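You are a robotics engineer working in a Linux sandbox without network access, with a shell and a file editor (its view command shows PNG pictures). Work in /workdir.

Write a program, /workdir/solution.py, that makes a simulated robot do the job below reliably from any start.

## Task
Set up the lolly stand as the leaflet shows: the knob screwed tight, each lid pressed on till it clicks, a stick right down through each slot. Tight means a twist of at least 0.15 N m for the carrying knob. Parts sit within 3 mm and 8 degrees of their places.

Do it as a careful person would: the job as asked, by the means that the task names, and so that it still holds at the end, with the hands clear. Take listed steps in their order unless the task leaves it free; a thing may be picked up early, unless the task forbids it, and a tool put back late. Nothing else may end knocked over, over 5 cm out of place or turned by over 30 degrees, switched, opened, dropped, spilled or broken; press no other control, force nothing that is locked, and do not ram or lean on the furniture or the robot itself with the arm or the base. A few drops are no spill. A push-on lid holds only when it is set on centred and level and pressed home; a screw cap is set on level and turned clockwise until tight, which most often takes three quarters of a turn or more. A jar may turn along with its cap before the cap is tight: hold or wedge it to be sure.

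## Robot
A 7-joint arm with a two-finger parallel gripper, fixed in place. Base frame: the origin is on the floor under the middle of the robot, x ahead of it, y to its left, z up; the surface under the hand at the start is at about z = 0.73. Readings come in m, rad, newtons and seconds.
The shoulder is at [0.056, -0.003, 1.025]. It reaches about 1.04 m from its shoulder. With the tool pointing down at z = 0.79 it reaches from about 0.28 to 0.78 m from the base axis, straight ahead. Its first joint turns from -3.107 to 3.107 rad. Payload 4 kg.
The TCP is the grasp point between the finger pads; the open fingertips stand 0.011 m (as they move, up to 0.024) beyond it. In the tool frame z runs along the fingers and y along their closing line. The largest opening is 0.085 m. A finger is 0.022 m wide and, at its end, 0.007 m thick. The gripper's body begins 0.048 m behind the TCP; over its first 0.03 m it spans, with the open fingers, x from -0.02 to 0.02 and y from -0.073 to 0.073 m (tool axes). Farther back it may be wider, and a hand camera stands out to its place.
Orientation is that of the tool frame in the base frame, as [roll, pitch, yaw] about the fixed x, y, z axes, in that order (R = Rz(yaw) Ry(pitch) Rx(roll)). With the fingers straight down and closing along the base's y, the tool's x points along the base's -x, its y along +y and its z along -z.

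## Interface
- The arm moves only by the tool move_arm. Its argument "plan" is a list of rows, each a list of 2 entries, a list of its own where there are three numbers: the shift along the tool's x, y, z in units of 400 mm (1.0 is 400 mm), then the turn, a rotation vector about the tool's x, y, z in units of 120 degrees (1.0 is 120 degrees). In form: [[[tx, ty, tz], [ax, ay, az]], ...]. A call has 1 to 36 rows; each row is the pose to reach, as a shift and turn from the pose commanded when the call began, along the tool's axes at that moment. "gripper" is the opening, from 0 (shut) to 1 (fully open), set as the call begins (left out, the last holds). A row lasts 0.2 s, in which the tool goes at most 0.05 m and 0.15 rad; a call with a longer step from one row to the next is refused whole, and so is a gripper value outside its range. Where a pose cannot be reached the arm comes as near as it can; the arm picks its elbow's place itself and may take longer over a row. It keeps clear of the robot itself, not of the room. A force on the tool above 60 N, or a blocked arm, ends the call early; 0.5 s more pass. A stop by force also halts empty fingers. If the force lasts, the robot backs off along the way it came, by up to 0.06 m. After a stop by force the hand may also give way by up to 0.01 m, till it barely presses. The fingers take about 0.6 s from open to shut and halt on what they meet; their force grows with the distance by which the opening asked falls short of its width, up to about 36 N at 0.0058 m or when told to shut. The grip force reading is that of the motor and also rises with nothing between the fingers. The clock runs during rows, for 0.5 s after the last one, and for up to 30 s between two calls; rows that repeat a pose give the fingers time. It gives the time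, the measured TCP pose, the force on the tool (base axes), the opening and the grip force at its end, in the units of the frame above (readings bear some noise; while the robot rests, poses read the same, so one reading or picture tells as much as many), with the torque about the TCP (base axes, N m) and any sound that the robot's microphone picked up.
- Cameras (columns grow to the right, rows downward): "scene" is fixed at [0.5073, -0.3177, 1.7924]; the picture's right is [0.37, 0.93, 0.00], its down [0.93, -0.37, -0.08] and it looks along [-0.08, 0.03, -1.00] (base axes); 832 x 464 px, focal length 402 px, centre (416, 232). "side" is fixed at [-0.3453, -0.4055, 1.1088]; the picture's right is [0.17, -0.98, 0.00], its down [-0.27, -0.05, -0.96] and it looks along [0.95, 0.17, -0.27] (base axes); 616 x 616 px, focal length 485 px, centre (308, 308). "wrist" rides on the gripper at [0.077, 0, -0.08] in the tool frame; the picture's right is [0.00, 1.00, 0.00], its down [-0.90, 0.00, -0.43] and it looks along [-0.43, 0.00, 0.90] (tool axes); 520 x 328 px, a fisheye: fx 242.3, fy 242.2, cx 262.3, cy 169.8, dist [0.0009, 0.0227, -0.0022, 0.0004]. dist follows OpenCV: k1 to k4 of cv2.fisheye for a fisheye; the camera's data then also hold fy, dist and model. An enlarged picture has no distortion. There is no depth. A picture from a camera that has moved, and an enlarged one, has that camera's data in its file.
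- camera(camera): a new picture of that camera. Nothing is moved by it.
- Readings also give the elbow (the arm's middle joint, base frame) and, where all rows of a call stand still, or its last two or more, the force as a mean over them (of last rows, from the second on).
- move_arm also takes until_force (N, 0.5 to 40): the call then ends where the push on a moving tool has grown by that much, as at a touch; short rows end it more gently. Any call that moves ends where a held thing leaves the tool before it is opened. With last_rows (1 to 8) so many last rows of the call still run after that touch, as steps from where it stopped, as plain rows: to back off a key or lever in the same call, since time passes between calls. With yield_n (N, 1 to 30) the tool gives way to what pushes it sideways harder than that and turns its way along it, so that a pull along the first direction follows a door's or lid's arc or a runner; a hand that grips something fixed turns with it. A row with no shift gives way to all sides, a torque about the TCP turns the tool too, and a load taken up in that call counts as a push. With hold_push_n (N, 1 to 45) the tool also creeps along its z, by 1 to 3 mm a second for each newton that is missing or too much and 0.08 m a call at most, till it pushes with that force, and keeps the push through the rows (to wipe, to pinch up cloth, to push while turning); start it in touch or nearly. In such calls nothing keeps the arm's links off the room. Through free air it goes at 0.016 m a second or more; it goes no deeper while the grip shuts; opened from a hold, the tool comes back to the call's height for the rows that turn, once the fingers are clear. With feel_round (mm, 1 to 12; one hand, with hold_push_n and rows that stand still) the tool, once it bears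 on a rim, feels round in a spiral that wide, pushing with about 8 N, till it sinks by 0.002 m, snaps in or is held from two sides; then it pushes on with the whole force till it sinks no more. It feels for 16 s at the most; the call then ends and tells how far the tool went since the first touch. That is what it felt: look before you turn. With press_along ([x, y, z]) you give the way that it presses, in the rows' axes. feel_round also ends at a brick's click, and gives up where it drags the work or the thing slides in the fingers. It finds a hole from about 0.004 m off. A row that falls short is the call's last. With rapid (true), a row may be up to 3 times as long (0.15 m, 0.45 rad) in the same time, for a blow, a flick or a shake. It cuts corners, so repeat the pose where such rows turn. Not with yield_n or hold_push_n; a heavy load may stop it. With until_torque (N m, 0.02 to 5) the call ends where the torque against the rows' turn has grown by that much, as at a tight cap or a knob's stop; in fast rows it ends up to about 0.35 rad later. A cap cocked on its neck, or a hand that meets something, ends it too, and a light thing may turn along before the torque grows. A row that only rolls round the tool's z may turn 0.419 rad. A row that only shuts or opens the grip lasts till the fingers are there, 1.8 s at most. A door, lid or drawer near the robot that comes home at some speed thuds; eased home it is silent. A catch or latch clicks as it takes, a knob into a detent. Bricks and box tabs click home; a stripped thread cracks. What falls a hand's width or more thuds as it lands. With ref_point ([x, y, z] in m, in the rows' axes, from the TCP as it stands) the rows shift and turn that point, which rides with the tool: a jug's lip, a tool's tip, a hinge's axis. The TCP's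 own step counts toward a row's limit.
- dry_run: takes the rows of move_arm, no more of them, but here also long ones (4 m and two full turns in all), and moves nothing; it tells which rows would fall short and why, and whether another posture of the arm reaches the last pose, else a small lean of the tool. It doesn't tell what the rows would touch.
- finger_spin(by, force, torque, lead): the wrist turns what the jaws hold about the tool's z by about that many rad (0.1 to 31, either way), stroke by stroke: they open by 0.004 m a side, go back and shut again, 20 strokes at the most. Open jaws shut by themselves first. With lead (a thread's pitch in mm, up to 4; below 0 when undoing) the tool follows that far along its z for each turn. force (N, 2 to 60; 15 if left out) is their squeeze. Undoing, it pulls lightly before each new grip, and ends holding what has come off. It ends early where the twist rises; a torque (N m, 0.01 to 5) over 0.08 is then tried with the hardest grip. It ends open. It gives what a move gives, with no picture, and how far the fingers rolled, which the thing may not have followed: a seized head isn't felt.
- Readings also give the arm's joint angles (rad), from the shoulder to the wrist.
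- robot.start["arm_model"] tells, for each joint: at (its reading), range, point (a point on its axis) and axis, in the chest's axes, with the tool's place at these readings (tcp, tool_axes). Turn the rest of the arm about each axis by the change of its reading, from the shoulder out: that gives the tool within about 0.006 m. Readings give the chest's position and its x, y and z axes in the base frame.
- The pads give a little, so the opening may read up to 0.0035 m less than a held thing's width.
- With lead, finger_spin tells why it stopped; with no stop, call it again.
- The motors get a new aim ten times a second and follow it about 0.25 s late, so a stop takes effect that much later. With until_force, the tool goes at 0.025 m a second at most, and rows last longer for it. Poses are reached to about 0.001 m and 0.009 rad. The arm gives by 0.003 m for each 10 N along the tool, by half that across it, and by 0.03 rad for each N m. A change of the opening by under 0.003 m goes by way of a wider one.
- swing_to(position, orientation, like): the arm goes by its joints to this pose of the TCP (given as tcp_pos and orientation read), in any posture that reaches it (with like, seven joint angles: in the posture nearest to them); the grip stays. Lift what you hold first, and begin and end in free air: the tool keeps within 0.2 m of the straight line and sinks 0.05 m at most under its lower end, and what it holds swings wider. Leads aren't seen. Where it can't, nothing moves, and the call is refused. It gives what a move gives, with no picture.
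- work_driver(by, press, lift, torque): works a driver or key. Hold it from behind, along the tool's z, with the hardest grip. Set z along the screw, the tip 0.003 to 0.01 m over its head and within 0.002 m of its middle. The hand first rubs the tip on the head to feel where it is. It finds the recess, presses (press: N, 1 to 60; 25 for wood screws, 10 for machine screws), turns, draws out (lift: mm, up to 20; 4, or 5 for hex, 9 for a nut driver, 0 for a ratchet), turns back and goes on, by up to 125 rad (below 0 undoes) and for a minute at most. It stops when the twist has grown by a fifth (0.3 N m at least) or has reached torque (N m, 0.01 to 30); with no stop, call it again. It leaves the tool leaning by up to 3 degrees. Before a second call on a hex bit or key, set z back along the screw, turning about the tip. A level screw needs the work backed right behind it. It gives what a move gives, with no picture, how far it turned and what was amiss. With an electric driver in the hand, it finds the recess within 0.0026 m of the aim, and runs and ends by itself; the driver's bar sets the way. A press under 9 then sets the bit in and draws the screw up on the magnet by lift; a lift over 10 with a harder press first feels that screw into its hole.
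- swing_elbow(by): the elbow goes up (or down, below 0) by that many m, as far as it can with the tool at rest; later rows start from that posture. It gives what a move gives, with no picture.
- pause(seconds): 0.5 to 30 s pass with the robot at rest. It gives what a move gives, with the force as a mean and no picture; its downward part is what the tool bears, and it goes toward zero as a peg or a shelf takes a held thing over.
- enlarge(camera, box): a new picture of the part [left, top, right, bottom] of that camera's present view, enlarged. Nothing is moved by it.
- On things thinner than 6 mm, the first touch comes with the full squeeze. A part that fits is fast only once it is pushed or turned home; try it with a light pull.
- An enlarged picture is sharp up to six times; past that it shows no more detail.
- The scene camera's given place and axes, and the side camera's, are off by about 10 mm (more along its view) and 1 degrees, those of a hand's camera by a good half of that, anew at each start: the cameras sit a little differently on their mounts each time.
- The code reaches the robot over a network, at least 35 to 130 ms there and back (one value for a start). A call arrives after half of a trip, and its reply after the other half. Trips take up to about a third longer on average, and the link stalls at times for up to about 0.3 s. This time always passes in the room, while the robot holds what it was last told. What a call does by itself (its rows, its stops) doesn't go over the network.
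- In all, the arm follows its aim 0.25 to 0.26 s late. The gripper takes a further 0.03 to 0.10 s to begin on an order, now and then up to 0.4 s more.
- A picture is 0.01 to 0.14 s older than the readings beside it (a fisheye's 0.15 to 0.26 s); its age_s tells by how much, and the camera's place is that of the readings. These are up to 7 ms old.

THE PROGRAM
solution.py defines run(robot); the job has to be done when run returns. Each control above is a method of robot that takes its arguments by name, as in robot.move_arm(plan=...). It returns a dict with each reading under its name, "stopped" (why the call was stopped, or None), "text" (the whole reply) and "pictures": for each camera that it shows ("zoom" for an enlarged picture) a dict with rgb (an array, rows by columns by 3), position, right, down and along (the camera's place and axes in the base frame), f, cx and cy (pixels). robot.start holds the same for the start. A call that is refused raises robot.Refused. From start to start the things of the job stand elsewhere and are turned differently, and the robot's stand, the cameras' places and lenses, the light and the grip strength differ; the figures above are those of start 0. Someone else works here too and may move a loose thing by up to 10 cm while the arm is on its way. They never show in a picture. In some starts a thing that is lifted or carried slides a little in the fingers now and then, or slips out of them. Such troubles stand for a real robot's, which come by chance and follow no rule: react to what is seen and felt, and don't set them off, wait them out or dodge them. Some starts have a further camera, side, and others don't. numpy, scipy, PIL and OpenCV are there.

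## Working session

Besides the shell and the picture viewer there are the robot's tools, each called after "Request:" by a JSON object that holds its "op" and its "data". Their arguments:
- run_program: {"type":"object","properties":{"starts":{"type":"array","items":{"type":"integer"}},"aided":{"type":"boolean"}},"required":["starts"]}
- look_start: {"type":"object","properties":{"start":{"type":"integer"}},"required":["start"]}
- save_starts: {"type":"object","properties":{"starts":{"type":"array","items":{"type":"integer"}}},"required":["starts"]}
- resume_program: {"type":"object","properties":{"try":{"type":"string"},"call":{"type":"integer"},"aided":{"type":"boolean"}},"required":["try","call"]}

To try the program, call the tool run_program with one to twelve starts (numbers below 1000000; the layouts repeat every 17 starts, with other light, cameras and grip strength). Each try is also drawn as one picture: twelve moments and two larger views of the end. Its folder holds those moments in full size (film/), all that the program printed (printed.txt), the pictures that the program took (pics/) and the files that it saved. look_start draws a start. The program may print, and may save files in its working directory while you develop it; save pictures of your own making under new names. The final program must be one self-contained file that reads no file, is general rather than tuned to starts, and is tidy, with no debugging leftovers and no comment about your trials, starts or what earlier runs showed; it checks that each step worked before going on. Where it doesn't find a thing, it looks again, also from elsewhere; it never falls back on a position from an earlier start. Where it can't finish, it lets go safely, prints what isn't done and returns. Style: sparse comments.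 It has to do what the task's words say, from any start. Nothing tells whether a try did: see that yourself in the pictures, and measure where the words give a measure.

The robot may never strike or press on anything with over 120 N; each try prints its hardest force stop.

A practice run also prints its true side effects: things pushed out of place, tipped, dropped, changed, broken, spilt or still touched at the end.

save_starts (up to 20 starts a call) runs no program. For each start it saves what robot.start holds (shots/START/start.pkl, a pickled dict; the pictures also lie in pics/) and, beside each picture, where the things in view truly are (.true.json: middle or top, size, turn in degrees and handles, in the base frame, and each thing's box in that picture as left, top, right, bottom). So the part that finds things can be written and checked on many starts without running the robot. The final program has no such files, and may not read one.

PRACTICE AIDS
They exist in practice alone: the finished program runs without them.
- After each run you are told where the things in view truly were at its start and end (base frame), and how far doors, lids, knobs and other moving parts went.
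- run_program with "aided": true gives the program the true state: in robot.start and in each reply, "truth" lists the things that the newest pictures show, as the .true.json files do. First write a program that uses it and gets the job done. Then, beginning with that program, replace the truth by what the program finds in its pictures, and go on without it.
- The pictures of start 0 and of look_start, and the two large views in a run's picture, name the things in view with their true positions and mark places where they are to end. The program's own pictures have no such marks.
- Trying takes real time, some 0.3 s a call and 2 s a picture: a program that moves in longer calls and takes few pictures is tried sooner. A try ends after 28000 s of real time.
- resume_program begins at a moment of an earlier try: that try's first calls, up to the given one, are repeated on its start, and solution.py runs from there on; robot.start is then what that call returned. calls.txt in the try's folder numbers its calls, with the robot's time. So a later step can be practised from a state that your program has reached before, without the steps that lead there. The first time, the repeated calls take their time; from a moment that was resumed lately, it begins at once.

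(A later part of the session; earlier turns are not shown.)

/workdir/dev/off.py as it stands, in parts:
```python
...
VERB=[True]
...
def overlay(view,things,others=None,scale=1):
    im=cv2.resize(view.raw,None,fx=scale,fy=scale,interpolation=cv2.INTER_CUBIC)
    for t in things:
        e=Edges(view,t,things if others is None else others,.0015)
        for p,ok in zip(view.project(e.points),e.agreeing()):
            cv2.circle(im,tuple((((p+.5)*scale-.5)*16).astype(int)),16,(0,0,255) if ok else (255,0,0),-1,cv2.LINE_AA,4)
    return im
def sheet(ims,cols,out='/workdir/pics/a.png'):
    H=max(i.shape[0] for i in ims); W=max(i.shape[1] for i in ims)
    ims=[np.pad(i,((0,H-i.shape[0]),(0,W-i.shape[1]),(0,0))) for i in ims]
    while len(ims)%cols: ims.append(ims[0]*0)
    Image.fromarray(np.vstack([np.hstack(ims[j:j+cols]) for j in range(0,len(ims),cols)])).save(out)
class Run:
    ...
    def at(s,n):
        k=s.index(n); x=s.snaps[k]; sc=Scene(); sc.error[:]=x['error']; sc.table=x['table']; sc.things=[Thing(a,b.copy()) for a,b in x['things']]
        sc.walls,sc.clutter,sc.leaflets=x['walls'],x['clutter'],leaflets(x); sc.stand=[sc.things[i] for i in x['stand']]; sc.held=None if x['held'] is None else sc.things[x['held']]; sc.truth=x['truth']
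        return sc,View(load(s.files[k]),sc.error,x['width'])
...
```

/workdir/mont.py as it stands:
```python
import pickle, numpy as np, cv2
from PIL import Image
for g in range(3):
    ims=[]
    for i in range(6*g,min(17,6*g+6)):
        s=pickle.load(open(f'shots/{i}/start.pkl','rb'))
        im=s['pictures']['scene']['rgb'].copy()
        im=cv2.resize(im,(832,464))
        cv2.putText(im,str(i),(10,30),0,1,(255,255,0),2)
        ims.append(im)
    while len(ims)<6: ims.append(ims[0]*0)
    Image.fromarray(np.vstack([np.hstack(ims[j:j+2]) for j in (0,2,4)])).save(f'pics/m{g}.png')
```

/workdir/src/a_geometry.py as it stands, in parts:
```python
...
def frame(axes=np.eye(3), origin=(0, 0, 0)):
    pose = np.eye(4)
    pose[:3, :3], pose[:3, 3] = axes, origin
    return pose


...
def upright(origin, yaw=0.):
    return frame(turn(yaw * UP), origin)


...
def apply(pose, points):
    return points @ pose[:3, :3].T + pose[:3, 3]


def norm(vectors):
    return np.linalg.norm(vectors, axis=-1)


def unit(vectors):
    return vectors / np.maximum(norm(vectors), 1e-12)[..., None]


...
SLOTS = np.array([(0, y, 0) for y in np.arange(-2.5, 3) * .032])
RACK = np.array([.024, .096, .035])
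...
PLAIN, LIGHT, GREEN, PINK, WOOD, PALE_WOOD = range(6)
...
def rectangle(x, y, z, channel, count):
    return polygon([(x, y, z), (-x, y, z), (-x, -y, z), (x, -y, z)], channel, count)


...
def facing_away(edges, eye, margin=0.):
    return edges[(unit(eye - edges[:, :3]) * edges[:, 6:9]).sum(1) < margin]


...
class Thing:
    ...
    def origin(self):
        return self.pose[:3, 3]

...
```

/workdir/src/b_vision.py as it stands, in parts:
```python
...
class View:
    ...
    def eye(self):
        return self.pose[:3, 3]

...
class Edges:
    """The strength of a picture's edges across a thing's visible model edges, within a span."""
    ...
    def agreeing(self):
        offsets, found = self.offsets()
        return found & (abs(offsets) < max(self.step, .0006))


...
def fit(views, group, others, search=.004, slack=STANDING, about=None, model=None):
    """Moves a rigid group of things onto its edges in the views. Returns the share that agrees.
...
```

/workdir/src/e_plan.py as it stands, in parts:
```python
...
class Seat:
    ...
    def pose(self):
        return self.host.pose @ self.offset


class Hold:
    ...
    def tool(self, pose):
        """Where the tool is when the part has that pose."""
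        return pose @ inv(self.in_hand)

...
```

```bash
cd /workdir && cat src/c_scene.py; grep -h 'vs truth stick\|vs truth rack' runs/041_start46/debug.txt | head -40
```

```text
# ---------------------------------------------------------------- the scene

COLOUR = {'lid': PINK, 'knob': PINK, 'mould': GREEN, 'stick': WOOD, 'rack': WOOD}
# Height and radius of level cuts that lie inside a standing part.
CUTS = {'lid': [(.007, .021)],
        'knob': [(.007, .01), (.025, .008), (.047, .015)],
        'mould': [(.005, .013), (.035, .016), (.07, .018)]}
# Points on the leaning leaflet, from the middle of its foot.
LEAFLET = np.array([(x, y, 1.1 * x) for x in np.arange(.01, .21, .02) for y in np.arange(-.22, .23, .02)])


class Scene:
    """What is known of the table: its height, the things on it and what the hand must keep off."""

    def __init__(self):
        self.error = np.zeros(6)
        self.table = .73
        self.things = []
        self.clutter = np.zeros((0, 4))
        self.walls = []
        self.leaflets = []

    def columns(self, *without):
        leaflets = [np.c_[apply(pose, LEAFLET), np.full(len(LEAFLET), .014)] for pose in self.leaflets]
        return np.vstack([self.clutter, *leaflets, *(thing.columns() for thing in self.things if thing not in without)])

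    def wall_gap(self, points):
        return min([.015 - apply(inv(wall), points)[..., 0].max() for wall in self.walls], default=1.)

    def rough_middles(self, picture):
        """Where the green and the pink parts gather, from the room's camera."""
        view = View(picture, np.zeros(6))
        ground = Ground(np.zeros(2), self.table, 1.1, .005)
        middles = []
        for channel in (GREEN, PINK):
            points = ground.points[ground.lay(view, view.colour(channel), .03) > .5]
            points = points[norm(points[:, :2]) < 1.]
            middles.append(np.median(points, 0) if len(points) > 20 else None)
        return middles

    def find_holder(self, view, centre, height=0.):
        ground = Ground(centre, self.table + height)
        light = ground.lay(view, np.log(view.channels[LIGHT] + 8), .003)
        blurred, shown = (cv2.GaussianBlur(layer.astype(np.float32), (0, 0), 5)
                          for layer in (np.nan_to_num(light), np.isfinite(light)))
        relief = np.clip(light - blurred / (shown + 1e-6), -.15, .15)
        shape = Thing('holder', upright(-.002 * UP))
        score, pose = ground.match(relief, shape.contains, np.radians(np.arange(0, 60, 5)))
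        log('holder score', score)  #D
        return Thing('holder', pose) if score > .3 else None

    def sight_holder(self, view, centre):
        """The holder as a view shows it before calibration, when it may seem too near or too far."""
        for height in (0, .015, -.015, .03, -.03):
            if holder := self.find_holder(view, centre, height):
                shares = [fit([view], [holder], [], .005, np.array([.02, .02, .02, .02, .02, .1])) for _ in range(2)]
                if shares[-1] > .75:
                    return holder
        return None

    def wood(self, views, centre, half=.6):
        ground = Ground(centre, self.table, half, .004)
        return ground, mean_of([ground.lay(view, view.colour(WOOD), RACK[2] - .005) for view in views], .3)

    def sight(self, kind, views, centre, half):
        """How well the rack or the stand's base shows at its likeliest pose, and that pose."""
        if kind == 'rack':
            ground, wood = self.wood(views, centre, half)
            return ground.match(wood, lambda points: (abs(points) < RACK).all(-1), np.radians(np.arange(0, 180, 4)))
        ground = Ground(centre, self.table, half)
        rims = mean_of([norm(ground.slopes(view, .003)) for view in views], .5)
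        return ground.match(rims, lambda points: abs(norm(points) - .078) < .002, [0.])

    def find_fixture(self, kind, views, centre):
        least_score, search, least_share = {'base': (.3, .004, .25), 'rack': (.5, .008, .2)}[kind]
        score, pose = self.sight(kind, views, centre, .6)
        thing = Thing(kind, pose)
        share = fit(views, [thing], self.things, search)
        log(kind, 'score', score, share)  #D
        return [thing] if score > least_score and share > least_share else []

    def find_clutter(self, views, centre, rack):
        """Other wooden things on the table, which may be tall."""
        ground, wood = self.wood(views, centre)
        solid = ground.points[::2, ::2][cv2.erode(wood, np.ones((3, 3)))[::2, ::2] > .7]
        solid = solid[(abs(apply(inv(rack.pose), solid)) > RACK + .02).any(1)]
        self.clutter = np.c_[solid + .1 * UP, np.full(len(solid), .006)]

    def find_bounds(self, views, centre, outward):
        """The leaflet that leans behind the parts, and the table's sides, where walls may rise."""
        ground = Ground(centre, self.table)
        slopes = mean_of([ground.slopes(view) for view in views], .5)
        score, leaflet = ground.line(slopes, .41, outward + np.radians(np.arange(-65, 65, .5)))
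        log('leaflet', score, leaflet[:3, 3], bearing(leaflet[:3, 0]))  #D
        if score > .3:
            self.leaflets, outward = [leaflet], bearing(leaflet[:3, 0])
        sides = [ground.line(-slopes, .5, outward + np.radians(side + np.arange(-25, 25, .5))) for side in (90, -90)]
        log('walls', [(round(s, 2), p[:2, 3], bearing(p[:3, 0])) for s, p in sides])  #D
        self.walls = [pose for score, pose in sides if score > .3]

    def unexplained(self, view, kind):
        """Where a view has the colour of that kind of part; NaN where a known thing accounts for it."""
        mask = view.colour(PALE_WOOD if kind == 'stick' else COLOUR[kind])
        for thing in self.things:
            pixels = view.project(thing.outline())
            if COLOUR.get(thing.kind) == COLOUR[kind] and view.covers(pixels).any():
                cv2.fillConvexPoly(mask, cv2.convexHull(pixels.astype(np.int32)), np.nan)
        return mask

    def off_leaflet(self, ground, scores):
        """The scores without those that the leaflet's drawings cast on the ground behind it."""
        for pose in self.leaflets:
            x, y, _ = np.moveaxis(apply(inv(pose), ground.points), -1, 0)
            scores = np.where((x > 0) & (abs(y) < .21 + x / 3), 0, scores)
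        return scores

    def best_fit(self, kind, poses, views, searches, slack=STANDING):
        """Of several guesses at a part's pose the one that fits best, with the share of its edges that agree."""
        parts = [Thing(kind, pose) for pose in poses]
        shares = [[fit(views, [part], self.things, search, slack) for search in searches][-1] for part in parts]
        log('  ', kind, parts[np.argmax(shares)].ball()[0], np.round(shares, 2))  #D
        return max(shares), parts[np.argmax(shares)]

    def find_standing(self, kind, views, centre, half=.55):
        """The parts of a kind that stand on end, best first, and are not among the known things."""
        ground, layers = Ground(centre, self.table, half), []
        for view in views:
            mask, filled = self.unexplained(view, kind), []
            for z, radius in CUTS[kind]:
                flat, disc = ground.lay(view, mask, z), ground.disc(radius)
                share, shown = (cv2.filter2D(layer.astype(np.float32), -1, disc / disc.sum())
                                for layer in (np.nan_to_num(flat), np.isfinite(flat)))
                filled.append(np.where(shown > .9, share, np.nan))
            layers.append(np.mean(filled, 0))
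        found, ends = [], [np.eye(4), UPTURNED[kind]] if kind in UPTURNED else [np.eye(4)]
        for place in ground.peaks(self.off_leaflet(ground, mean_of(layers, .1)), .65)[:25]:
            if all(norm(thing.origin[:2] - place[:2]) > .025 for thing in self.things + [part for _, part in found]):
                share, part = self.best_fit(kind, [upright(place) @ end for end in ends], views, [.006])
                if share > .45:
                    found.append((share, part))
        return [part for _, part in sorted(found, key=lambda pair: -pair[0])]

    def lying_shapes(self, kind, views, centre, half, rises):
        """The likeliest places of a part that lies level at one of the rises over the table."""
        ground, middle = Ground(centre, self.table, half), Thing(kind, LYING[kind]).ball()[0][2]
        cut, masks = Thing(kind, raised(LYING[kind], -middle)), [self.unexplained(view, kind) for view in views]
        layers = [[ground.lay(view, mask, middle + rise) for view, mask in zip(views, masks)] for rise in rises]
        images = np.array([self.off_leaflet(ground, mean_of(layer, .3)) ** 2 for layer in layers])
        for _ in range(3):
            matches = [ground.match(image, cut.contains, np.radians(np.arange(0, 180, 6))) for image in images]
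            (score, pose), rise = max(zip(matches, rises), key=lambda pair: pair[0][0])
            log('fallen', kind, score, rise)  #D
            if score < .45:
                return
            yield raised(pose, rise)
            images[:, norm(ground.points - pose[:3, 3]) < .04] = 0

    def find_fallen(self, kind, views, centre, half):
        """A round part of that kind that lies on its side, if there is one."""
        for place in self.lying_shapes(kind, views, centre, half, [0]):
            poses = [place @ spun(yaw) @ LYING[kind] for yaw in (0, np.pi)]
            share, part = self.best_fit(kind, poses, views, [.01, .005])
            if share > .3:
                return [part]
        return []

    def find_stick(self, views, centre, half):
        """A stick that lies on the table or on other things, or leans on them. Its flat side is taken to be up."""
        for place in self.lying_shapes('stick', views, centre, half, np.arange(4) * .018):
            poses = [place @ frame(turn([0, slope, 0])) @ LYING['stick'] for slope in np.linspace(-.75, .75, 13)]
            on_edge = place @ LYING['stick'] @ spun(np.pi / 2)
            share, stick = self.best_fit('stick', [*poses, on_edge], views, [.01, .005], ANY_WAY)
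            if share > .55:
                ends = apply(stick.pose, np.outer([0, .114], UP))
                ends[:, 2] = np.where(ends[:, 2] < self.table + .0035, self.table + .001, ends[:, 2] - .001)
                along = unit(ends[1] - ends[0])
                across = unit(np.cross(UP, along))
                return [Thing('stick', frame(np.c_[across, np.cross(along, across), along], ends[0]))]
        return []

    def calibrate(self, views, things):
        """Fits the camera's mounting error, the table's height and the standing things together."""
        for span in (.003, .003, .002, .0015, .001, .001):
            blocks, wanted = [], []
            for view, (k, thing) in product(views, enumerate(things)):
                edges = Edges(view, thing, self.things, span)
                if edges.agreeing().sum() < .3 * len(edges.points):
                    continue
                own, offsets = edges.equations(thing.pose)
                block = np.zeros((len(own), 7 + 3 * len(things)))
                block[:, :6], block[:, 6] = -edges.equations(view.pose)[0], own[:, 2]
                block[:, 7 + 3 * k:10 + 3 * k] = own[:, [0, 1, 5]]
                blocks.append(block)
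                wanted.append(offsets)
            damping = np.diag(np.full(7 + 3 * len(things), 30.))
            change = solve([*blocks, damping], [*wanted, np.zeros(len(damping))])
            self.shift_calibration(change[:7])
            for thing, (x, y, yaw) in zip(things, change[7:].reshape(-1, 3)):
                thing.pose = thing.pose @ upright((x, y, 0), yaw)
        log('calibrated', self.error, self.table, np.median(abs(np.concatenate(wanted))))  #D

    def shift_calibration(self, change):
        error = twist(self.error) @ twist(change[:6])
        self.error[:] = *error[:3, 3], *rotvec(error[:3, :3])
        self.table += change[6]
        for thing in self.things:
            thing.pose = raised(thing.pose, change[6])

    def calibrate_roughly(self, views, centre):
        """A first calibration, from where the holder seems to lie in each view. Returns the holder."""
        seen = []
        for view in views:
            if holder := self.sight_holder(view, centre):
                edges = Edges(view, holder, [], .002)
                offsets, good = edges.offsets()[0], edges.agreeing()
                seen.append((view, holder, edges.points[good], edges.across[good], offsets[good]))
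        if len(seen) < 4:
            return None
        holder = Thing('holder', upright([*seen[0][1].origin[:2], self.table], seen[0][1].yaw))
        sights = []
        for view, own, points, across, offsets in seen:
            relabel = spun(own.yaw - holder.yaw - wrap(own.yaw - holder.yaw, np.pi / 3))
            sights.append((view, apply(relabel @ inv(own.pose), points), across @ view.pose[:3, :3],
                           apply(inv(view.pose), points + across * offsets[:, None])))
        for _ in range(5):
            rows, wanted = [np.diag(np.repeat([.03, 0], [7, 3]))], [np.zeros(10)]
            for view, model, across, found in sights:
                points = apply(inv(view.pose) @ holder.pose, model)
                normal = across @ (inv(view.pose) @ holder.pose)[:3, :3]
                turning = np.cross(model, normal)[:, 2]
                rows.append(np.c_[-across, -np.cross(points, across), normal[:, [2, 0, 1]], turning])
                wanted.append(((found - points) * across).sum(1))
            change = solve(rows, wanted)
            self.shift_calibration(change[:7])
            holder.pose = holder.pose @ upright((*change[7:9], change[6]), change[9])
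        log('rough', len(seen), self.error, self.table, np.median(abs(np.concatenate(wanted))))  #D
        return holder
 21   59.3    vs truth stick [-1.2 -1.5  1.1] yaw -0.2 tilt 0.0 1
 21   59.3    vs truth stick [-1.7 -1.2  1.1] yaw -0.2 tilt 0.0 1
 21   59.3    vs truth stick [-0.2  0.   1.1] yaw -0.2 tilt 0.0 1
 21   59.3    vs truth stick [-1.8 -1.8  1.1] yaw -0.2 tilt 0.0 1
 21   59.3    vs truth stick [-0.3  0.5  1.1] yaw -0.2 tilt 0.0 1
 21   59.3    vs truth stick [-0.8 -1.3  1.1] yaw -0.2 tilt 0.0 1
295  739.8    vs truth stick [-1.3 -1.2  1.1] yaw -0.5 tilt 0.0 1
298  743.1    vs truth stick [-0.9 -1.1  1.1] yaw -0.5 tilt 0.0 1
306  754.5    vs truth stick [-9.   6.   1.1] yaw -0.2 tilt 0.0 0
308  756.9    vs truth stick [-10.6   6.3   1.1] yaw 0.8 tilt 0.0 0
311  760.2    vs truth stick [-11.4   6.5   1.1] yaw 1.5 tilt 0.0 0
315  766.4    vs truth stick [-12.    4.4   1.4] yaw -0.1 tilt 0.2 1
327  789.2    vs truth stick [-12.5   4.5   0.2] yaw -0.1 tilt 0.2 1
339  812.4    vs truth stick [-14.    5.5   0.1] yaw -0.4 tilt 0.5 1
351  837.0    vs truth stick [-11.4   7.1  -0.9] yaw 0.6 tilt 0.2 1
374  881.2    vs truth stick [-0.6 -0.4  1.1] yaw -0.2 tilt 90.0 90
377  884.5    vs truth stick [-0.4 -0.6  1.1] yaw -0.2 tilt 90.0 90
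381  893.8    vs truth stick [-0.7  0.   2.7] yaw 1.1 tilt 90.2 89
386  904.8    vs truth stick [-1.  -0.3  1.1] yaw -0.2 tilt 90.0 90
388  907.2    vs truth stick [-1.  -0.3  1.1] yaw -0.2 tilt 90.0 90
391  910.4    vs truth stick [-0.8 -0.2  1.1] yaw -0.2 tilt 90.0 90
396  921.2    vs truth stick [-0.3  0.9  0.4] yaw 0.9 tilt 0.1 180
407  944.6    vs truth stick [-11.3   9.3   1.1] yaw -1.3 tilt 0.0 3
409  947.0    vs truth stick [-11.4   9.4   1.1] yaw -1.1 tilt 0.0 3
412  950.2    vs truth stick [-11.8   9.    1.1] yaw -1.0 tilt 0.0 3
430 1016.4    vs truth stick [-10.2   6.1   1.1] yaw 1.1 tilt 0.0 0
433 1019.6    vs truth stick [-10.7   6.4   1.1] yaw 1.4 tilt 0.0 0
437 1025.8    vs truth stick [-12.3   3.7   1. ] yaw -0.3 tilt 0.2 1
449 1048.7    vs truth stick [-13.6   4.8  -0.5] yaw -0.8 tilt 0.1 2
461 1072.0    vs truth stick [-13.9   4.7  -1.5] yaw 0.1 tilt 0.2 3
473 1097.0    vs truth stick [-10.9   6.7  -2.9] yaw 0.3 tilt 0.7 1
478 1108.0    vs truth stick [-1.6  1.5  1.1] yaw -0.0 tilt 0.0 0
480 1110.4    vs truth stick [0.  0.1 1.1] yaw 0.1 tilt 0.0 0
483 1113.7    vs truth stick [0.  0.3 1.1] yaw 0.2 tilt 0.0 0
487 1120.7    vs truth stick [ 0.4 -0.6  1.2] yaw 0.6 tilt 0.3 1
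496 1142.0    vs truth stick [0.6 1.6 1.1] yaw 0.1 tilt 0.0 1
499 1145.2    vs truth stick [0.2 1.3 1.1] yaw 0.2 tilt 0.0 1
503 1151.3    vs truth stick [-0.6 -0.5  1.7] yaw -0.1 tilt 0.3 1
513 1172.9    vs truth stick [ 0.1 -0.5  1.1] yaw 0.0 tilt 0.0 0
516 1175.9    vs truth stick [ 0.  -0.4  1.1] yaw 0.0 tilt 0.0 0
```

```bash
cd /workdir && cat dev/off.py; cat dev/mont.py; grep -h 'located stick' runs/02[35]_*/debug.txt | awk '{print $6}' | sort -n | awk '{a[NR]=$1} END{print NR, a[1], a[int(NR*.02)], a[int(NR*.1)], a[int(NR*.25)], a[int(NR*.5)], a[int(NR*.9)]}'
```

```text
import sys,glob,json,pickle,time,re,numpy as np
np.set_printoptions(precision=4,suppress=True,linewidth=200)
from PIL import Image
VERB=[True]
def log(*a):
    if VERB[0]: print(*a)
for f in sorted(glob.glob('/workdir/src/[a-y]_*.py')): exec(compile(open(f).read(),f,'exec'))
def truth(s):
    return json.load(open(f'/workdir/shots/{s%17}/pics/000_scene.true.json'))['things']
def load(f):
    p=json.load(open(f[:-4]+'.json')); p['rgb']=np.array(Image.open(f).convert('RGB')); return p
def overlay(view,things,others=None,scale=1):
    im=cv2.resize(view.raw,None,fx=scale,fy=scale,interpolation=cv2.INTER_CUBIC)
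    for t in things:
        e=Edges(view,t,things if others is None else others,.0015)
        for p,ok in zip(view.project(e.points),e.agreeing()):
            cv2.circle(im,tuple((((p+.5)*scale-.5)*16).astype(int)),16,(0,0,255) if ok else (255,0,0),-1,cv2.LINE_AA,4)
    return im
def sheet(ims,cols,out='/workdir/pics/a.png'):
    H=max(i.shape[0] for i in ims); W=max(i.shape[1] for i in ims)
    ims=[np.pad(i,((0,H-i.shape[0]),(0,W-i.shape[1]),(0,0))) for i in ims]
    while len(ims)%cols: ims.append(ims[0]*0)
    Image.fromarray(np.vstack([np.hstack(ims[j:j+cols]) for j in range(0,len(ims),cols)])).save(out)
class Run:
    def __init__(s,d):
        s.d=d=(glob.glob(f'/workdir/runs/{d}') or glob.glob(f'/workdir/runs/{d}*'))[0]; s.snaps=pickle.load(open(d+'/snaps.pkl','rb'))
        s.files=sorted([f for f in glob.glob(d+'/pics/*.png') if not f.split('/')[-1].startswith('000') and 'scene' not in f and 'side' not in f],key=lambda f:int(f.split('/')[-1].split('_')[0]))
    def index(s,n): return [k for k,x in enumerate(s.snaps) if x['n']==n][0]
    def at(s,n):
        k=s.index(n); x=s.snaps[k]; sc=Scene(); sc.error[:]=x['error']; sc.table=x['table']; sc.things=[Thing(a,b.copy()) for a,b in x['things']]
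        sc.walls,sc.clutter,sc.leaflets=x['walls'],x['clutter'],leaflets(x); sc.stand=[sc.things[i] for i in x['stand']]; sc.held=None if x['held'] is None else sc.things[x['held']]; sc.truth=x['truth']
        return sc,View(load(s.files[k]),sc.error,x['width'])
    def views(s,error,a=0,b=None): return [View(load(f),error,x['width']) for f,x in list(zip(s.files,s.snaps))[a:b]]

def leaflets(x):
    if 'leaflets' in x: return x['leaflets']
    L=x['leaflet']
    if not len(L): return []
    yaw=bearing(L[23,:3]-L[0,:3]); return [upright(L[0,:3]-turn(yaw*UP)@LEAFLET[0],yaw)]
import sys, numpy as np, cv2
from PIL import Image
out=sys.argv[1]; cols=int(sys.argv[2]); w=int(sys.argv[3]); fs=sys.argv[4:]
ims=[]
for f in fs:
    im=np.array(Image.open(f).convert('RGB')); h=int(im.shape[0]*w/im.shape[1])
    im=cv2.resize(im,(w,h),interpolation=cv2.INTER_AREA if w<im.shape[1] else cv2.INTER_CUBIC)
    cv2.putText(im,f.split('/')[-1][:-4],(3,14),0,.45,(255,255,0),1); ims.append(im)
H=max(i.shape[0] for i in ims)
ims=[np.pad(i,((0,H-i.shape[0]),(0,0),(0,0))) for i in ims]
while len(ims)%cols: ims.append(ims[0]*0)
Image.fromarray(np.vstack([np.hstack(ims[j:j+cols]) for j in range(0,len(ims),cols)])).save(out)
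306 0.19 0.22 0.27 0.37 0.46 0.62
```

```bash
cd /workdir && cat > dev/t_rack.py <<'E'
exec(open('dev/off.py').read())
r=Run('041_start46'); ims=[]
for n in (295,298,306,311):
    sc,v=r.at(n); rack=[t for t in sc.things if t.kind=='rack'][0]
    group=[rack]+[t for t in sc.things if t.kind=='stick' and t not in sc.stand and not t.fallen]
    sh=fit([v],group,sc.things,.008); print(n,sh,v.raw.shape,[ (t.kind, len(e.points), int(e.agreeing().sum())) for t in group for e in [Edges(v,t,sc.things,.0015)]])
    ims.append(cv2.resize(overlay(v,group,sc.things),(600,600)))
sheet(ims,2)
E
python dev/t_rack.py
```

```text
295 0.17266187050359713 (520, 520, 3) [('rack', 51, 16), ('stick', 17, 10), ('stick', 44, 0), ('stick', 44, 8), ('stick', 42, 0), ('stick', 40, 5), ('stick', 40, 9)]
298 0.21033210332103322 (520, 520, 3) [('rack', 43, 23), ('stick', 31, 9), ('stick', 43, 9), ('stick', 43, 8), ('stick', 43, 1), ('stick', 29, 1), ('stick', 39, 6)]
306 0.26996197718631176 (520, 520, 3) [('rack', 45, 18), ('stick', 39, 10), ('stick', 17, 1), ('stick', 43, 9), ('stick', 43, 15), ('stick', 43, 10), ('stick', 33, 8)]
311 0.23220973782771537 (520, 520, 3) [('rack', 44, 17), ('stick', 40, 12), ('stick', 40, 6), ('stick', 44, 13), ('stick', 44, 9), ('stick', 40, 5), ('stick', 15, 0)]
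```

View /workdir/pics/a.png

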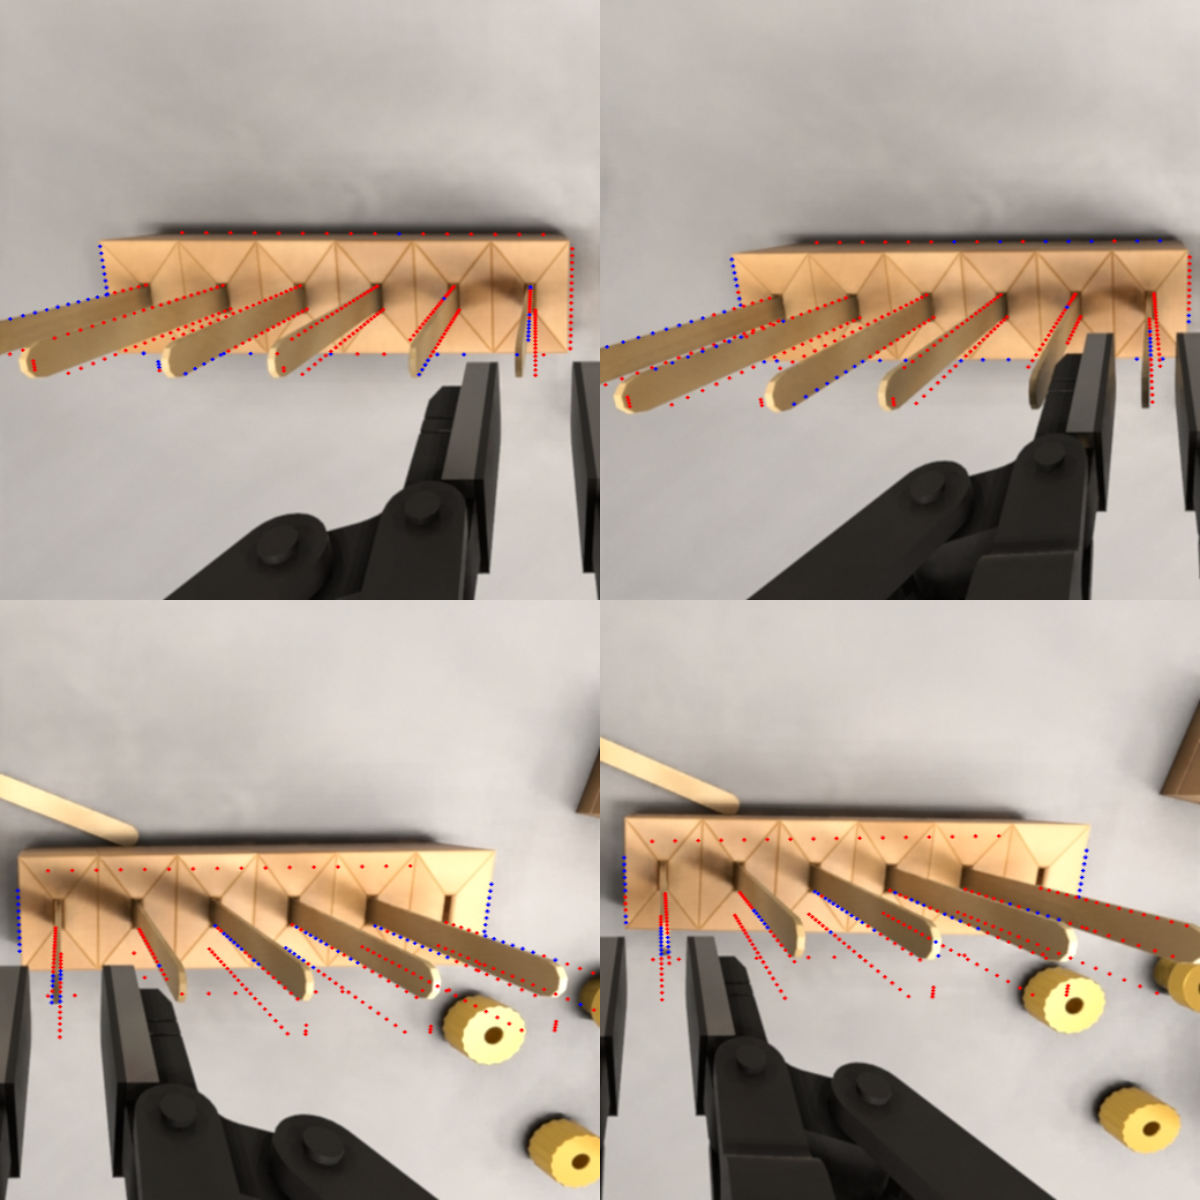

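```bash
cd /workdir && cat > dev/t_rack2.py <<'E'
exec(open('dev/off.py').read()); VERB[0]=False
from multiprocessing import Pool
old_model=edge_model
def make(variant):
    def model(kind,eye):
        if kind!='rack' or variant=='old': return old_model(kind,eye)
        top,foot=rectangle(*RACK,WOOD,30),rectangle(*RACK[:2],0,WOOD,30)
        f=foot[((eye-foot[:,:3])*foot[:,6:9]).sum(1)>0]
        return {'far+foot':np.vstack([facing_away(top,eye),f]),'top':top,'top+foot':np.vstack([top,f])}[variant]
    return model
VARS=['old','far+foot','top','top+foot']
def one(d):
    global edge_model
    name=d.split('/')[-1]; out=[]
    try: r=Run(name)
    except Exception: return out
    ns=[int(l.split()[0]) for l in open(d+'/debug.txt') if 'located stick' in l][:12]
    rng=np.random.default_rng(1)
    for n in ns[::3]+ns[1::3]:
        row=[]; pert=np.r_[rng.uniform(-.004,.004,2),rng.uniform(-.02,.02)]
        for var in VARS:
            edge_model=make(var)
            sc,v=r.at(n); rack=[t for t in sc.things if t.kind=='rack'][0]
            sticks=[t for t in sc.things if t.kind=='stick' and t not in sc.stand and not t.fallen]
            T=np.array([t['centre'] for t in sc.truth if 'stick' in t['name'] and t['tilt']<8 and abs(t['centre'][2]-sc.table-.065)<.004 and norm(np.array(t['centre'][:2])-rack.origin[:2])<.11])
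            if not len(T) or not sticks or norm(v.eye[:2]-rack.origin[:2])>.2: break
            slots=lambda: apply(rack.pose,SLOTS)[:,:2]
            def err():
                S=slots(); k=cdist(T[:,:2],S).argmin(1); return (S[k]-T[:,:2])@rack.pose[:2,:2]
            # start from near the truth, perturbed
            mv=frame(origin=np.r_[-(err().mean(0)@rack.pose[:2,:2].T)+pert[:2],0])@upright(rack.origin,pert[2])@inv(upright(rack.origin))
            for t in [rack]+sticks: t.pose=mv@t.pose
            sh=fit([v],[rack]+(sticks if var=='old' else []),sc.things,.008)
            e=err(); row.append((sh,*abs(e).max(0)*1e3))
        else: out.append((name,n,row))
    return out
if __name__=='__main__':
    ds=sorted(glob.glob('runs/02[35]_*')+glob.glob('runs/041_*'))
    with Pool(6) as p: res=sum(p.map(one,ds),[])
    A=np.array([r[2] for r in res]); print(A.shape); pickle.dump(res,open('/tmp/rack.pkl','wb'))
    for k,var in enumerate(VARS):
        print(var,'share',np.percentile(A[:,k,0],[0,2,10,50]).round(2),'ex',np.percentile(A[:,k,1],[50,90,98,100]).round(1),'ey',np.percentile(A[:,k,2],[50,90,98,100]).round(1))
    for r in res:
        a=np.array(r[2])
        if a[1:,1:].max()>3.5 or a[2,0]<.4: print(r[0],r[1],a.round(2).tolist())
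E
nproc; OMP_NUM_THREADS=1 timeout 550 python dev/t_rack2.py
```

```text
2
(279, 4, 3)
old share [0.   0.19 0.24 0.42] ex [0.9 1.8 2.9 7.6] ey [ 0.9  2.8  3.6 11.1]
far+foot share [0.   0.45 0.55 0.75] ex [0.9 2.  5.2 7.7] ey [ 1.   2.1  2.6 11.1]
top share [0.   0.   0.58 0.82] ex [0.8 1.9 3.6 6.4] ey [1.  2.1 2.7 3.9]
top+foot share [0.   0.45 0.55 0.75] ex [0.9 2.  5.2 7.7] ey [ 1.   2.1  2.6 11.1]
023_start65 316 [[0.24, 0.82, 2.69], [0.63, 5.12, 1.72], [0.66, 0.48, 1.63], [0.63, 5.12, 1.72]]
023_start65 319 [[0.24, 1.53, 2.68], [0.62, 5.39, 1.7], [0.69, 0.53, 1.71], [0.62, 5.39, 1.7]]
023_start70 302 [[0.19, 1.28, 2.82], [0.68, 4.64, 2.19], [0.87, 0.61, 2.2], [0.72, 1.12, 2.19]]
023_start72 287 [[0.21, 1.5, 1.46], [0.64, 3.87, 2.06], [0.7, 0.2, 2.06], [0.64, 3.87, 2.06]]
023_start72 290 [[0.21, 2.26, 1.52], [0.66, 3.64, 1.99], [0.69, 0.5, 2.0], [0.65, 3.64, 1.99]]
025_start73 356 [[0.0, 4.12, 0.79], [0.0, 4.12, 0.79], [0.0, 4.12, 0.79], [0.0, 4.12, 0.79]]
025_start73 374 [[0.0, 4.49, 2.11], [0.0, 4.49, 2.11], [0.0, 4.49, 2.11], [0.0, 4.49, 2.11]]
025_start73 359 [[0.0, 3.85, 1.87], [0.0, 3.85, 1.87], [0.0, 3.85, 1.87], [0.0, 3.85, 1.87]]
025_start73 380 [[0.0, 3.92, 0.11], [0.0, 3.92, 0.11], [0.0, 3.92, 0.11], [0.0, 3.92, 0.11]]
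025_start80 291 [[0.23, 0.93, 2.76], [0.64, 5.65, 2.16], [0.73, 0.66, 2.18], [0.64, 5.65, 2.16]]
025_start80 294 [[0.25, 1.81, 2.93], [0.62, 5.7, 2.27], [0.64, 0.45, 2.2], [0.61, 5.7, 2.27]]
025_start82 351 [[0.36, 1.68, 0.16], [0.5, 7.72, 0.98], [0.28, 2.23, 0.03], [0.5, 7.72, 0.98]]
025_start85 305 [[0.24, 1.75, 2.52], [0.52, 1.62, 2.0], [0.29, 2.17, 1.9], [0.52, 1.62, 2.0]]
041_start34 290 [[0.26, 1.64, 1.61], [0.75, 4.2, 1.8], [0.88, 0.95, 1.8], [0.75, 4.2, 1.8]]
041_start34 293 [[0.23, 2.16, 1.78], [0.76, 4.67, 1.9], [0.74, 0.86, 2.02], [0.76, 4.67, 1.9]]
041_start38 302 [[0.23, 1.11, 1.14], [0.63, 3.7, 1.54], [0.68, 1.03, 1.55], [0.62, 3.7, 1.54]]
041_start38 345 [[0.44, 0.83, 1.74], [0.8, 0.85, 1.74], [0.0, 2.89, 1.74], [0.8, 0.85, 1.74]]
041_start38 328 [[0.4, 1.0, 3.93], [0.76, 1.05, 3.93], [0.0, 0.37, 3.93], [0.76, 1.05, 3.93]]
041_start38 348 [[0.44, 0.74, 2.86], [0.8, 0.72, 2.86], [0.0, 3.37, 2.87], [0.8, 0.72, 2.86]]
041_start40 312 [[0.23, 0.7, 1.76], [0.7, 5.2, 2.32], [0.82, 0.9, 2.32], [0.7, 5.2, 2.32]]
041_start42 363 [[0.24, 1.54, 3.33], [0.44, 1.52, 2.91], [0.0, 4.77, 3.21], [0.44, 1.52, 2.91]]
041_start46 295 [[0.16, 1.93, 2.11], [0.64, 3.79, 1.54], [0.75, 0.41, 1.63], [0.63, 3.74, 1.65]]
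041_start46 377 [[0.44, 7.65, 1.88], [0.88, 7.65, 1.87], [0.6, 6.44, 1.87], [0.88, 7.65, 1.87]]
041_start46 298 [[0.2, 0.78, 2.74], [0.75, 5.13, 2.11], [0.75, 0.44, 1.89], [0.74, 5.13, 2.11]]
041_start47 309 [[0.56, 1.01, 11.11], [0.97, 1.02, 11.13], [0.4, 0.99, 3.13], [0.97, 1.02, 11.13]]
```

```bash
cd /workdir && cat > dev/t_rack.py <<'E'
exec(open('dev/t_rack2.py').read().split('VARS=')[0]); edge_model=make('top')
ims=[]
for name,n in (('025_start82',351),('025_start85',305),('041_start38',345),('041_start42',363),('041_start47',309),('041_start46',306)):
    r=Run(name); sc,v=r.at(n); rack=[t for t in sc.things if t.kind=='rack'][0]
    sh=fit([v],[rack],sc.things,.008); print(n,sh,v.tool[:3,3]-rack.origin)
    ims.append(cv2.resize(overlay(v,[rack],sc.things),(420,420)))
sheet(ims,3)
E
python dev/t_rack.py
```

```text
351 0.6511627906976745 [-0.0021 -0.0176  0.1289]
305 0.5303030303030303 [-0.0303 -0.0362  0.1302]
345 0.0 [-0.1316  0.0399  0.0539]
363 0.0 [-0.1163  0.0085  0.0247]
309 0.48 [-0.0167  0.0847  0.0968]
306 0.9827586206896551 [0.04   0.0664 0.157 ]
```

View /workdir/pics/a.png

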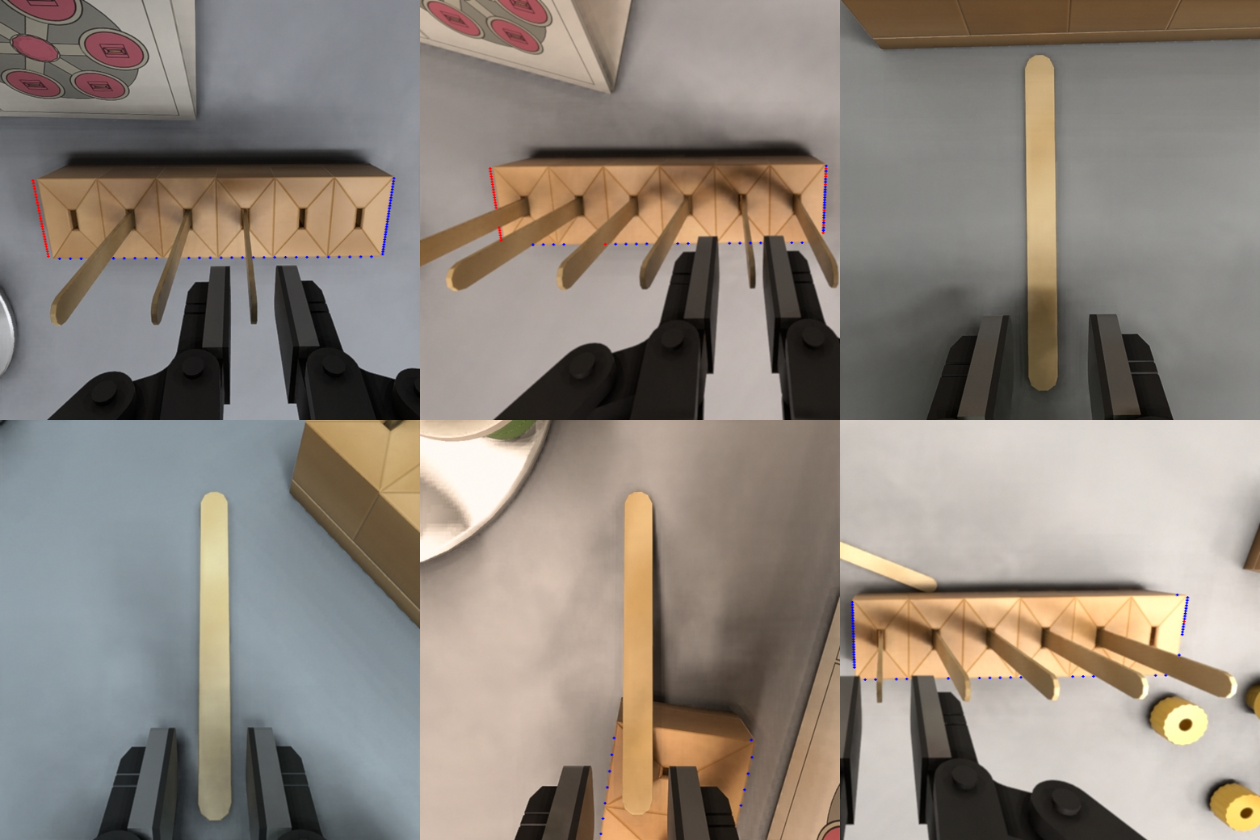

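```bash
cd /workdir && grep -H 'SETBACK\|followed' runs/01[5-9]_*/debug.txt runs/02[0-35]_*/debug.txt 2>/dev/null | cut -c1-150 | awk -F'/' '{print $2, $3}' | sed 's/debug.txt://' | grep -v 'slipped\|gone down' | head -50
```

```text
015_start46 188  534.6 SETBACK the lid is not where it was
015_start47 259  661.8 SETBACK the lid is not where it was
015_start49  97  356.3 SETBACK the mould is not where it was
015_start51 324  759.9 SETBACK stopped in row 6: the held thing left the tool; the commanded pose is now the measured one
015_start51 378  853.5 SETBACK stopped in row 6: the held thing left the tool; the commanded pose is now the measured one
015_start53 103  369.8 SETBACK stopped in row 8: the held thing left the tool; the commanded pose is now the measured one
015_start55  24   53.0 SETBACK the holder is not where it was
015_start55 388  877.0 SETBACK stopped in row 6: the held thing left the tool; the commanded pose is now the measured one
015_start56 205  569.9 SETBACK the lid has not clicked
016_start46  34   80.9 SETBACK the holder is not where it was
016_start46  74  134.1 SETBACK the knob is not where it was
016_start56  35   82.2 SETBACK the holder is not where it was
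016_start56  73  132.7 SETBACK the knob is not where it was
016_start56  96  181.2 SETBACK the knob is not where it was
016_start56 125  230.5 SETBACK the knob is not where it was
016_start57  33   68.0 SETBACK the holder is not where it was
016_start57  69  113.7 SETBACK the knob is not where it was
016_start57  86  135.0 SETBACK the knob is not where it was
016_start57 153  432.6 SETBACK the mould is not where it was
016_start58  32   60.6 SETBACK the holder is not where it was
016_start58  72  109.8 SETBACK the knob is not where it was
016_start59  33   73.4 SETBACK the holder is not where it was
016_start59  73  127.1 SETBACK the knob is not where it was
016_start59 104  185.8 SETBACK the knob is not where it was
016_start60  33   71.2 SETBACK the holder is not where it was
016_start60  71  121.8 SETBACK the knob is not where it was
016_start60  88  143.2 SETBACK the knob is not where it was
016_start60 156  445.9 SETBACK the mould is not where it was
017_start35 190  532.8 SETBACK the lid is not where it was
017_start35 209  566.7 SETBACK the lid is not where it was
017_start35 229  599.2 SETBACK the lid is not where it was
017_start35 238  616.2 SETBACK the lid is not where it was
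017_start35 315  759.5 SETBACK the lid is not where it was
017_start37 185  507.7 SETBACK the lid is not where it was
017_start37 204  540.2 SETBACK the lid is not where it was
017_start37 223  572.7 SETBACK the lid is not where it was
017_start37 267  651.1 SETBACK the lid is not where it was
017_start37 345  784.3 SETBACK the lid cannot be set in as it is held
017_start37 381  839.9 SETBACK the stick is not where it was
017_start40 185  510.6 SETBACK the lid is not where it was
017_start40 213  563.3 SETBACK the lid is not where it was
017_start40 227  593.5 SETBACK the lid is not where it was
017_start40 241  622.9 SETBACK the lid is not where it was
017_start40 256  655.5 SETBACK the lid is not where it was
017_start40 270  684.6 SETBACK the lid is not where it was
017_start40 285  717.7 SETBACK the lid is not where it was
017_start40 299  746.8 SETBACK the lid is not where it was
017_start40 314  778.5 SETBACK the lid is not between the fingers
017_start40 317  786.9 SETBACK the lid is not where it was
017_start40 331  814.3 SETBACK the lid is not where it was
```

```bash
cd /workdir && cat > dev/t_rack3.py <<'E'
exec(open('dev/off.py').read()); VERB[0]=False
from multiprocessing import Pool
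old_model=edge_model
def make(variant):
    def model(kind,eye):
        if kind!='rack': return old_model(kind,eye)
        top=rectangle(*RACK,WOOD,30)
        if variant=='near':
            top[(unit(eye-top[:,:3])*top[:,6:9]).sum(1)>0,9]=LIGHT
        return top
    return model
VARS=[('top',1e-5),('top',.003),('near',.003)]
def one(d):
    global edge_model
    name=d.split('/')[-1]; out=[]
    try: r=Run(name)
    except Exception: return out
    ns=[int(l.split()[0]) for l in open(d+'/debug.txt') if 'located stick' in l][:12]
    rng=np.random.default_rng(1)
    for n in ns[::3]+ns[1::3]:
        row=[]; pert=np.r_[rng.uniform(-.004,.004,2),rng.uniform(-.02,.02)]; far=rng.choice([-1,1])*rng.uniform(.015,.1)
        for var,sz in VARS:
            edge_model=make(var)
            sc,v=r.at(n); rack=[t for t in sc.things if t.kind=='rack'][0]
            sticks=[t for t in sc.things if t.kind=='stick' and t not in sc.stand and not t.fallen]
            T=np.array([t['centre'] for t in sc.truth if 'stick' in t['name'] and t['tilt']<8 and abs(t['centre'][2]-sc.table-.065)<.004 and norm(np.array(t['centre'][:2])-rack.origin[:2])<.11])
            if not len(T) or not sticks or norm(v.tool[:2,3]-rack.origin[:2])>.11 or v.tool[2,3]-sc.table<.11: break
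            slots=lambda: apply(rack.pose,SLOTS)[:,:2]
            def err():
                S=slots(); k=cdist(T[:,:2],S).argmin(1); return (S[k]-T[:,:2])@rack.pose[:2,:2]
            mv=frame(origin=np.r_[-(err().mean(0)@rack.pose[:2,:2].T)+pert[:2],0])@upright(rack.origin,pert[2])@inv(upright(rack.origin))
            for t in [rack]+sticks: t.pose=mv@t.pose
            z=rack.origin[2]; slack=np.array([.02,.02,sz,1e-5,1e-5,.1])
            sh=fit([v],[rack],sc.things,.008,slack)
            e=err(); dz=rack.origin[2]-z
            mv=rack.pose@frame(origin=(0,far,0))@inv(rack.pose)
            for t in [rack]+sticks: t.pose=mv@t.pose
            sh2=fit([v],[rack],sc.things,.008,slack)
            row.append((sh,*abs(e).max(0)*1e3,dz*1e3,sh2))
        else: out.append((name,n,row))
    return out
if __name__=='__main__':
    ds=sorted(glob.glob('runs/02[35]_*')+glob.glob('runs/041_*'))
    with Pool(2) as p: res=sum(p.map(one,ds),[])
    A=np.array([r[2] for r in res]); print(A.shape); pickle.dump(res,open('/tmp/rack.pkl','wb'))
    for k,var in enumerate(VARS):
        print(var,'share',np.percentile(A[:,k,0],[0,2,10,50]).round(2),'ex',np.percentile(A[:,k,1],[50,90,98,100]).round(1),'ey',np.percentile(A[:,k,2],[50,90,98,100]).round(1),'dz',np.percentile(A[:,k,3],[2,10,50,90,98]).round(1),'moved share',np.percentile(A[:,k,4],[10,50,90,98,100]).round(2))
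E
OMP_NUM_THREADS=1 timeout 550 python dev/t_rack3.py
```

```text
(268, 3, 5)
('top', 1e-05) share [0.32 0.46 0.6  0.84] ex [0.8 1.8 2.4 3.1] ey [0.9 2.1 2.6 3. ] dz [-0. -0. -0. -0. -0.] moved share [0.29 0.45 0.59 0.68 0.88]
('top', 0.003) share [0.84 0.86 0.9  0.96] ex [0.8 1.3 1.9 2.7] ey [0.9 2.  2.4 2.8] dz [-2.  -1.5 -1.  -0.5 -0.1] moved share [0.29 0.45 0.6  0.68 0.88]
('near', 0.003) share [0.55 0.89 0.91 0.96] ex [0.8 1.3 2.2 3.9] ey [0.9 2.  2.4 2.8] dz [-2.1 -1.6 -1.  -0.5 -0.2] moved share [0.49 0.62 0.77 0.86 0.92]
```

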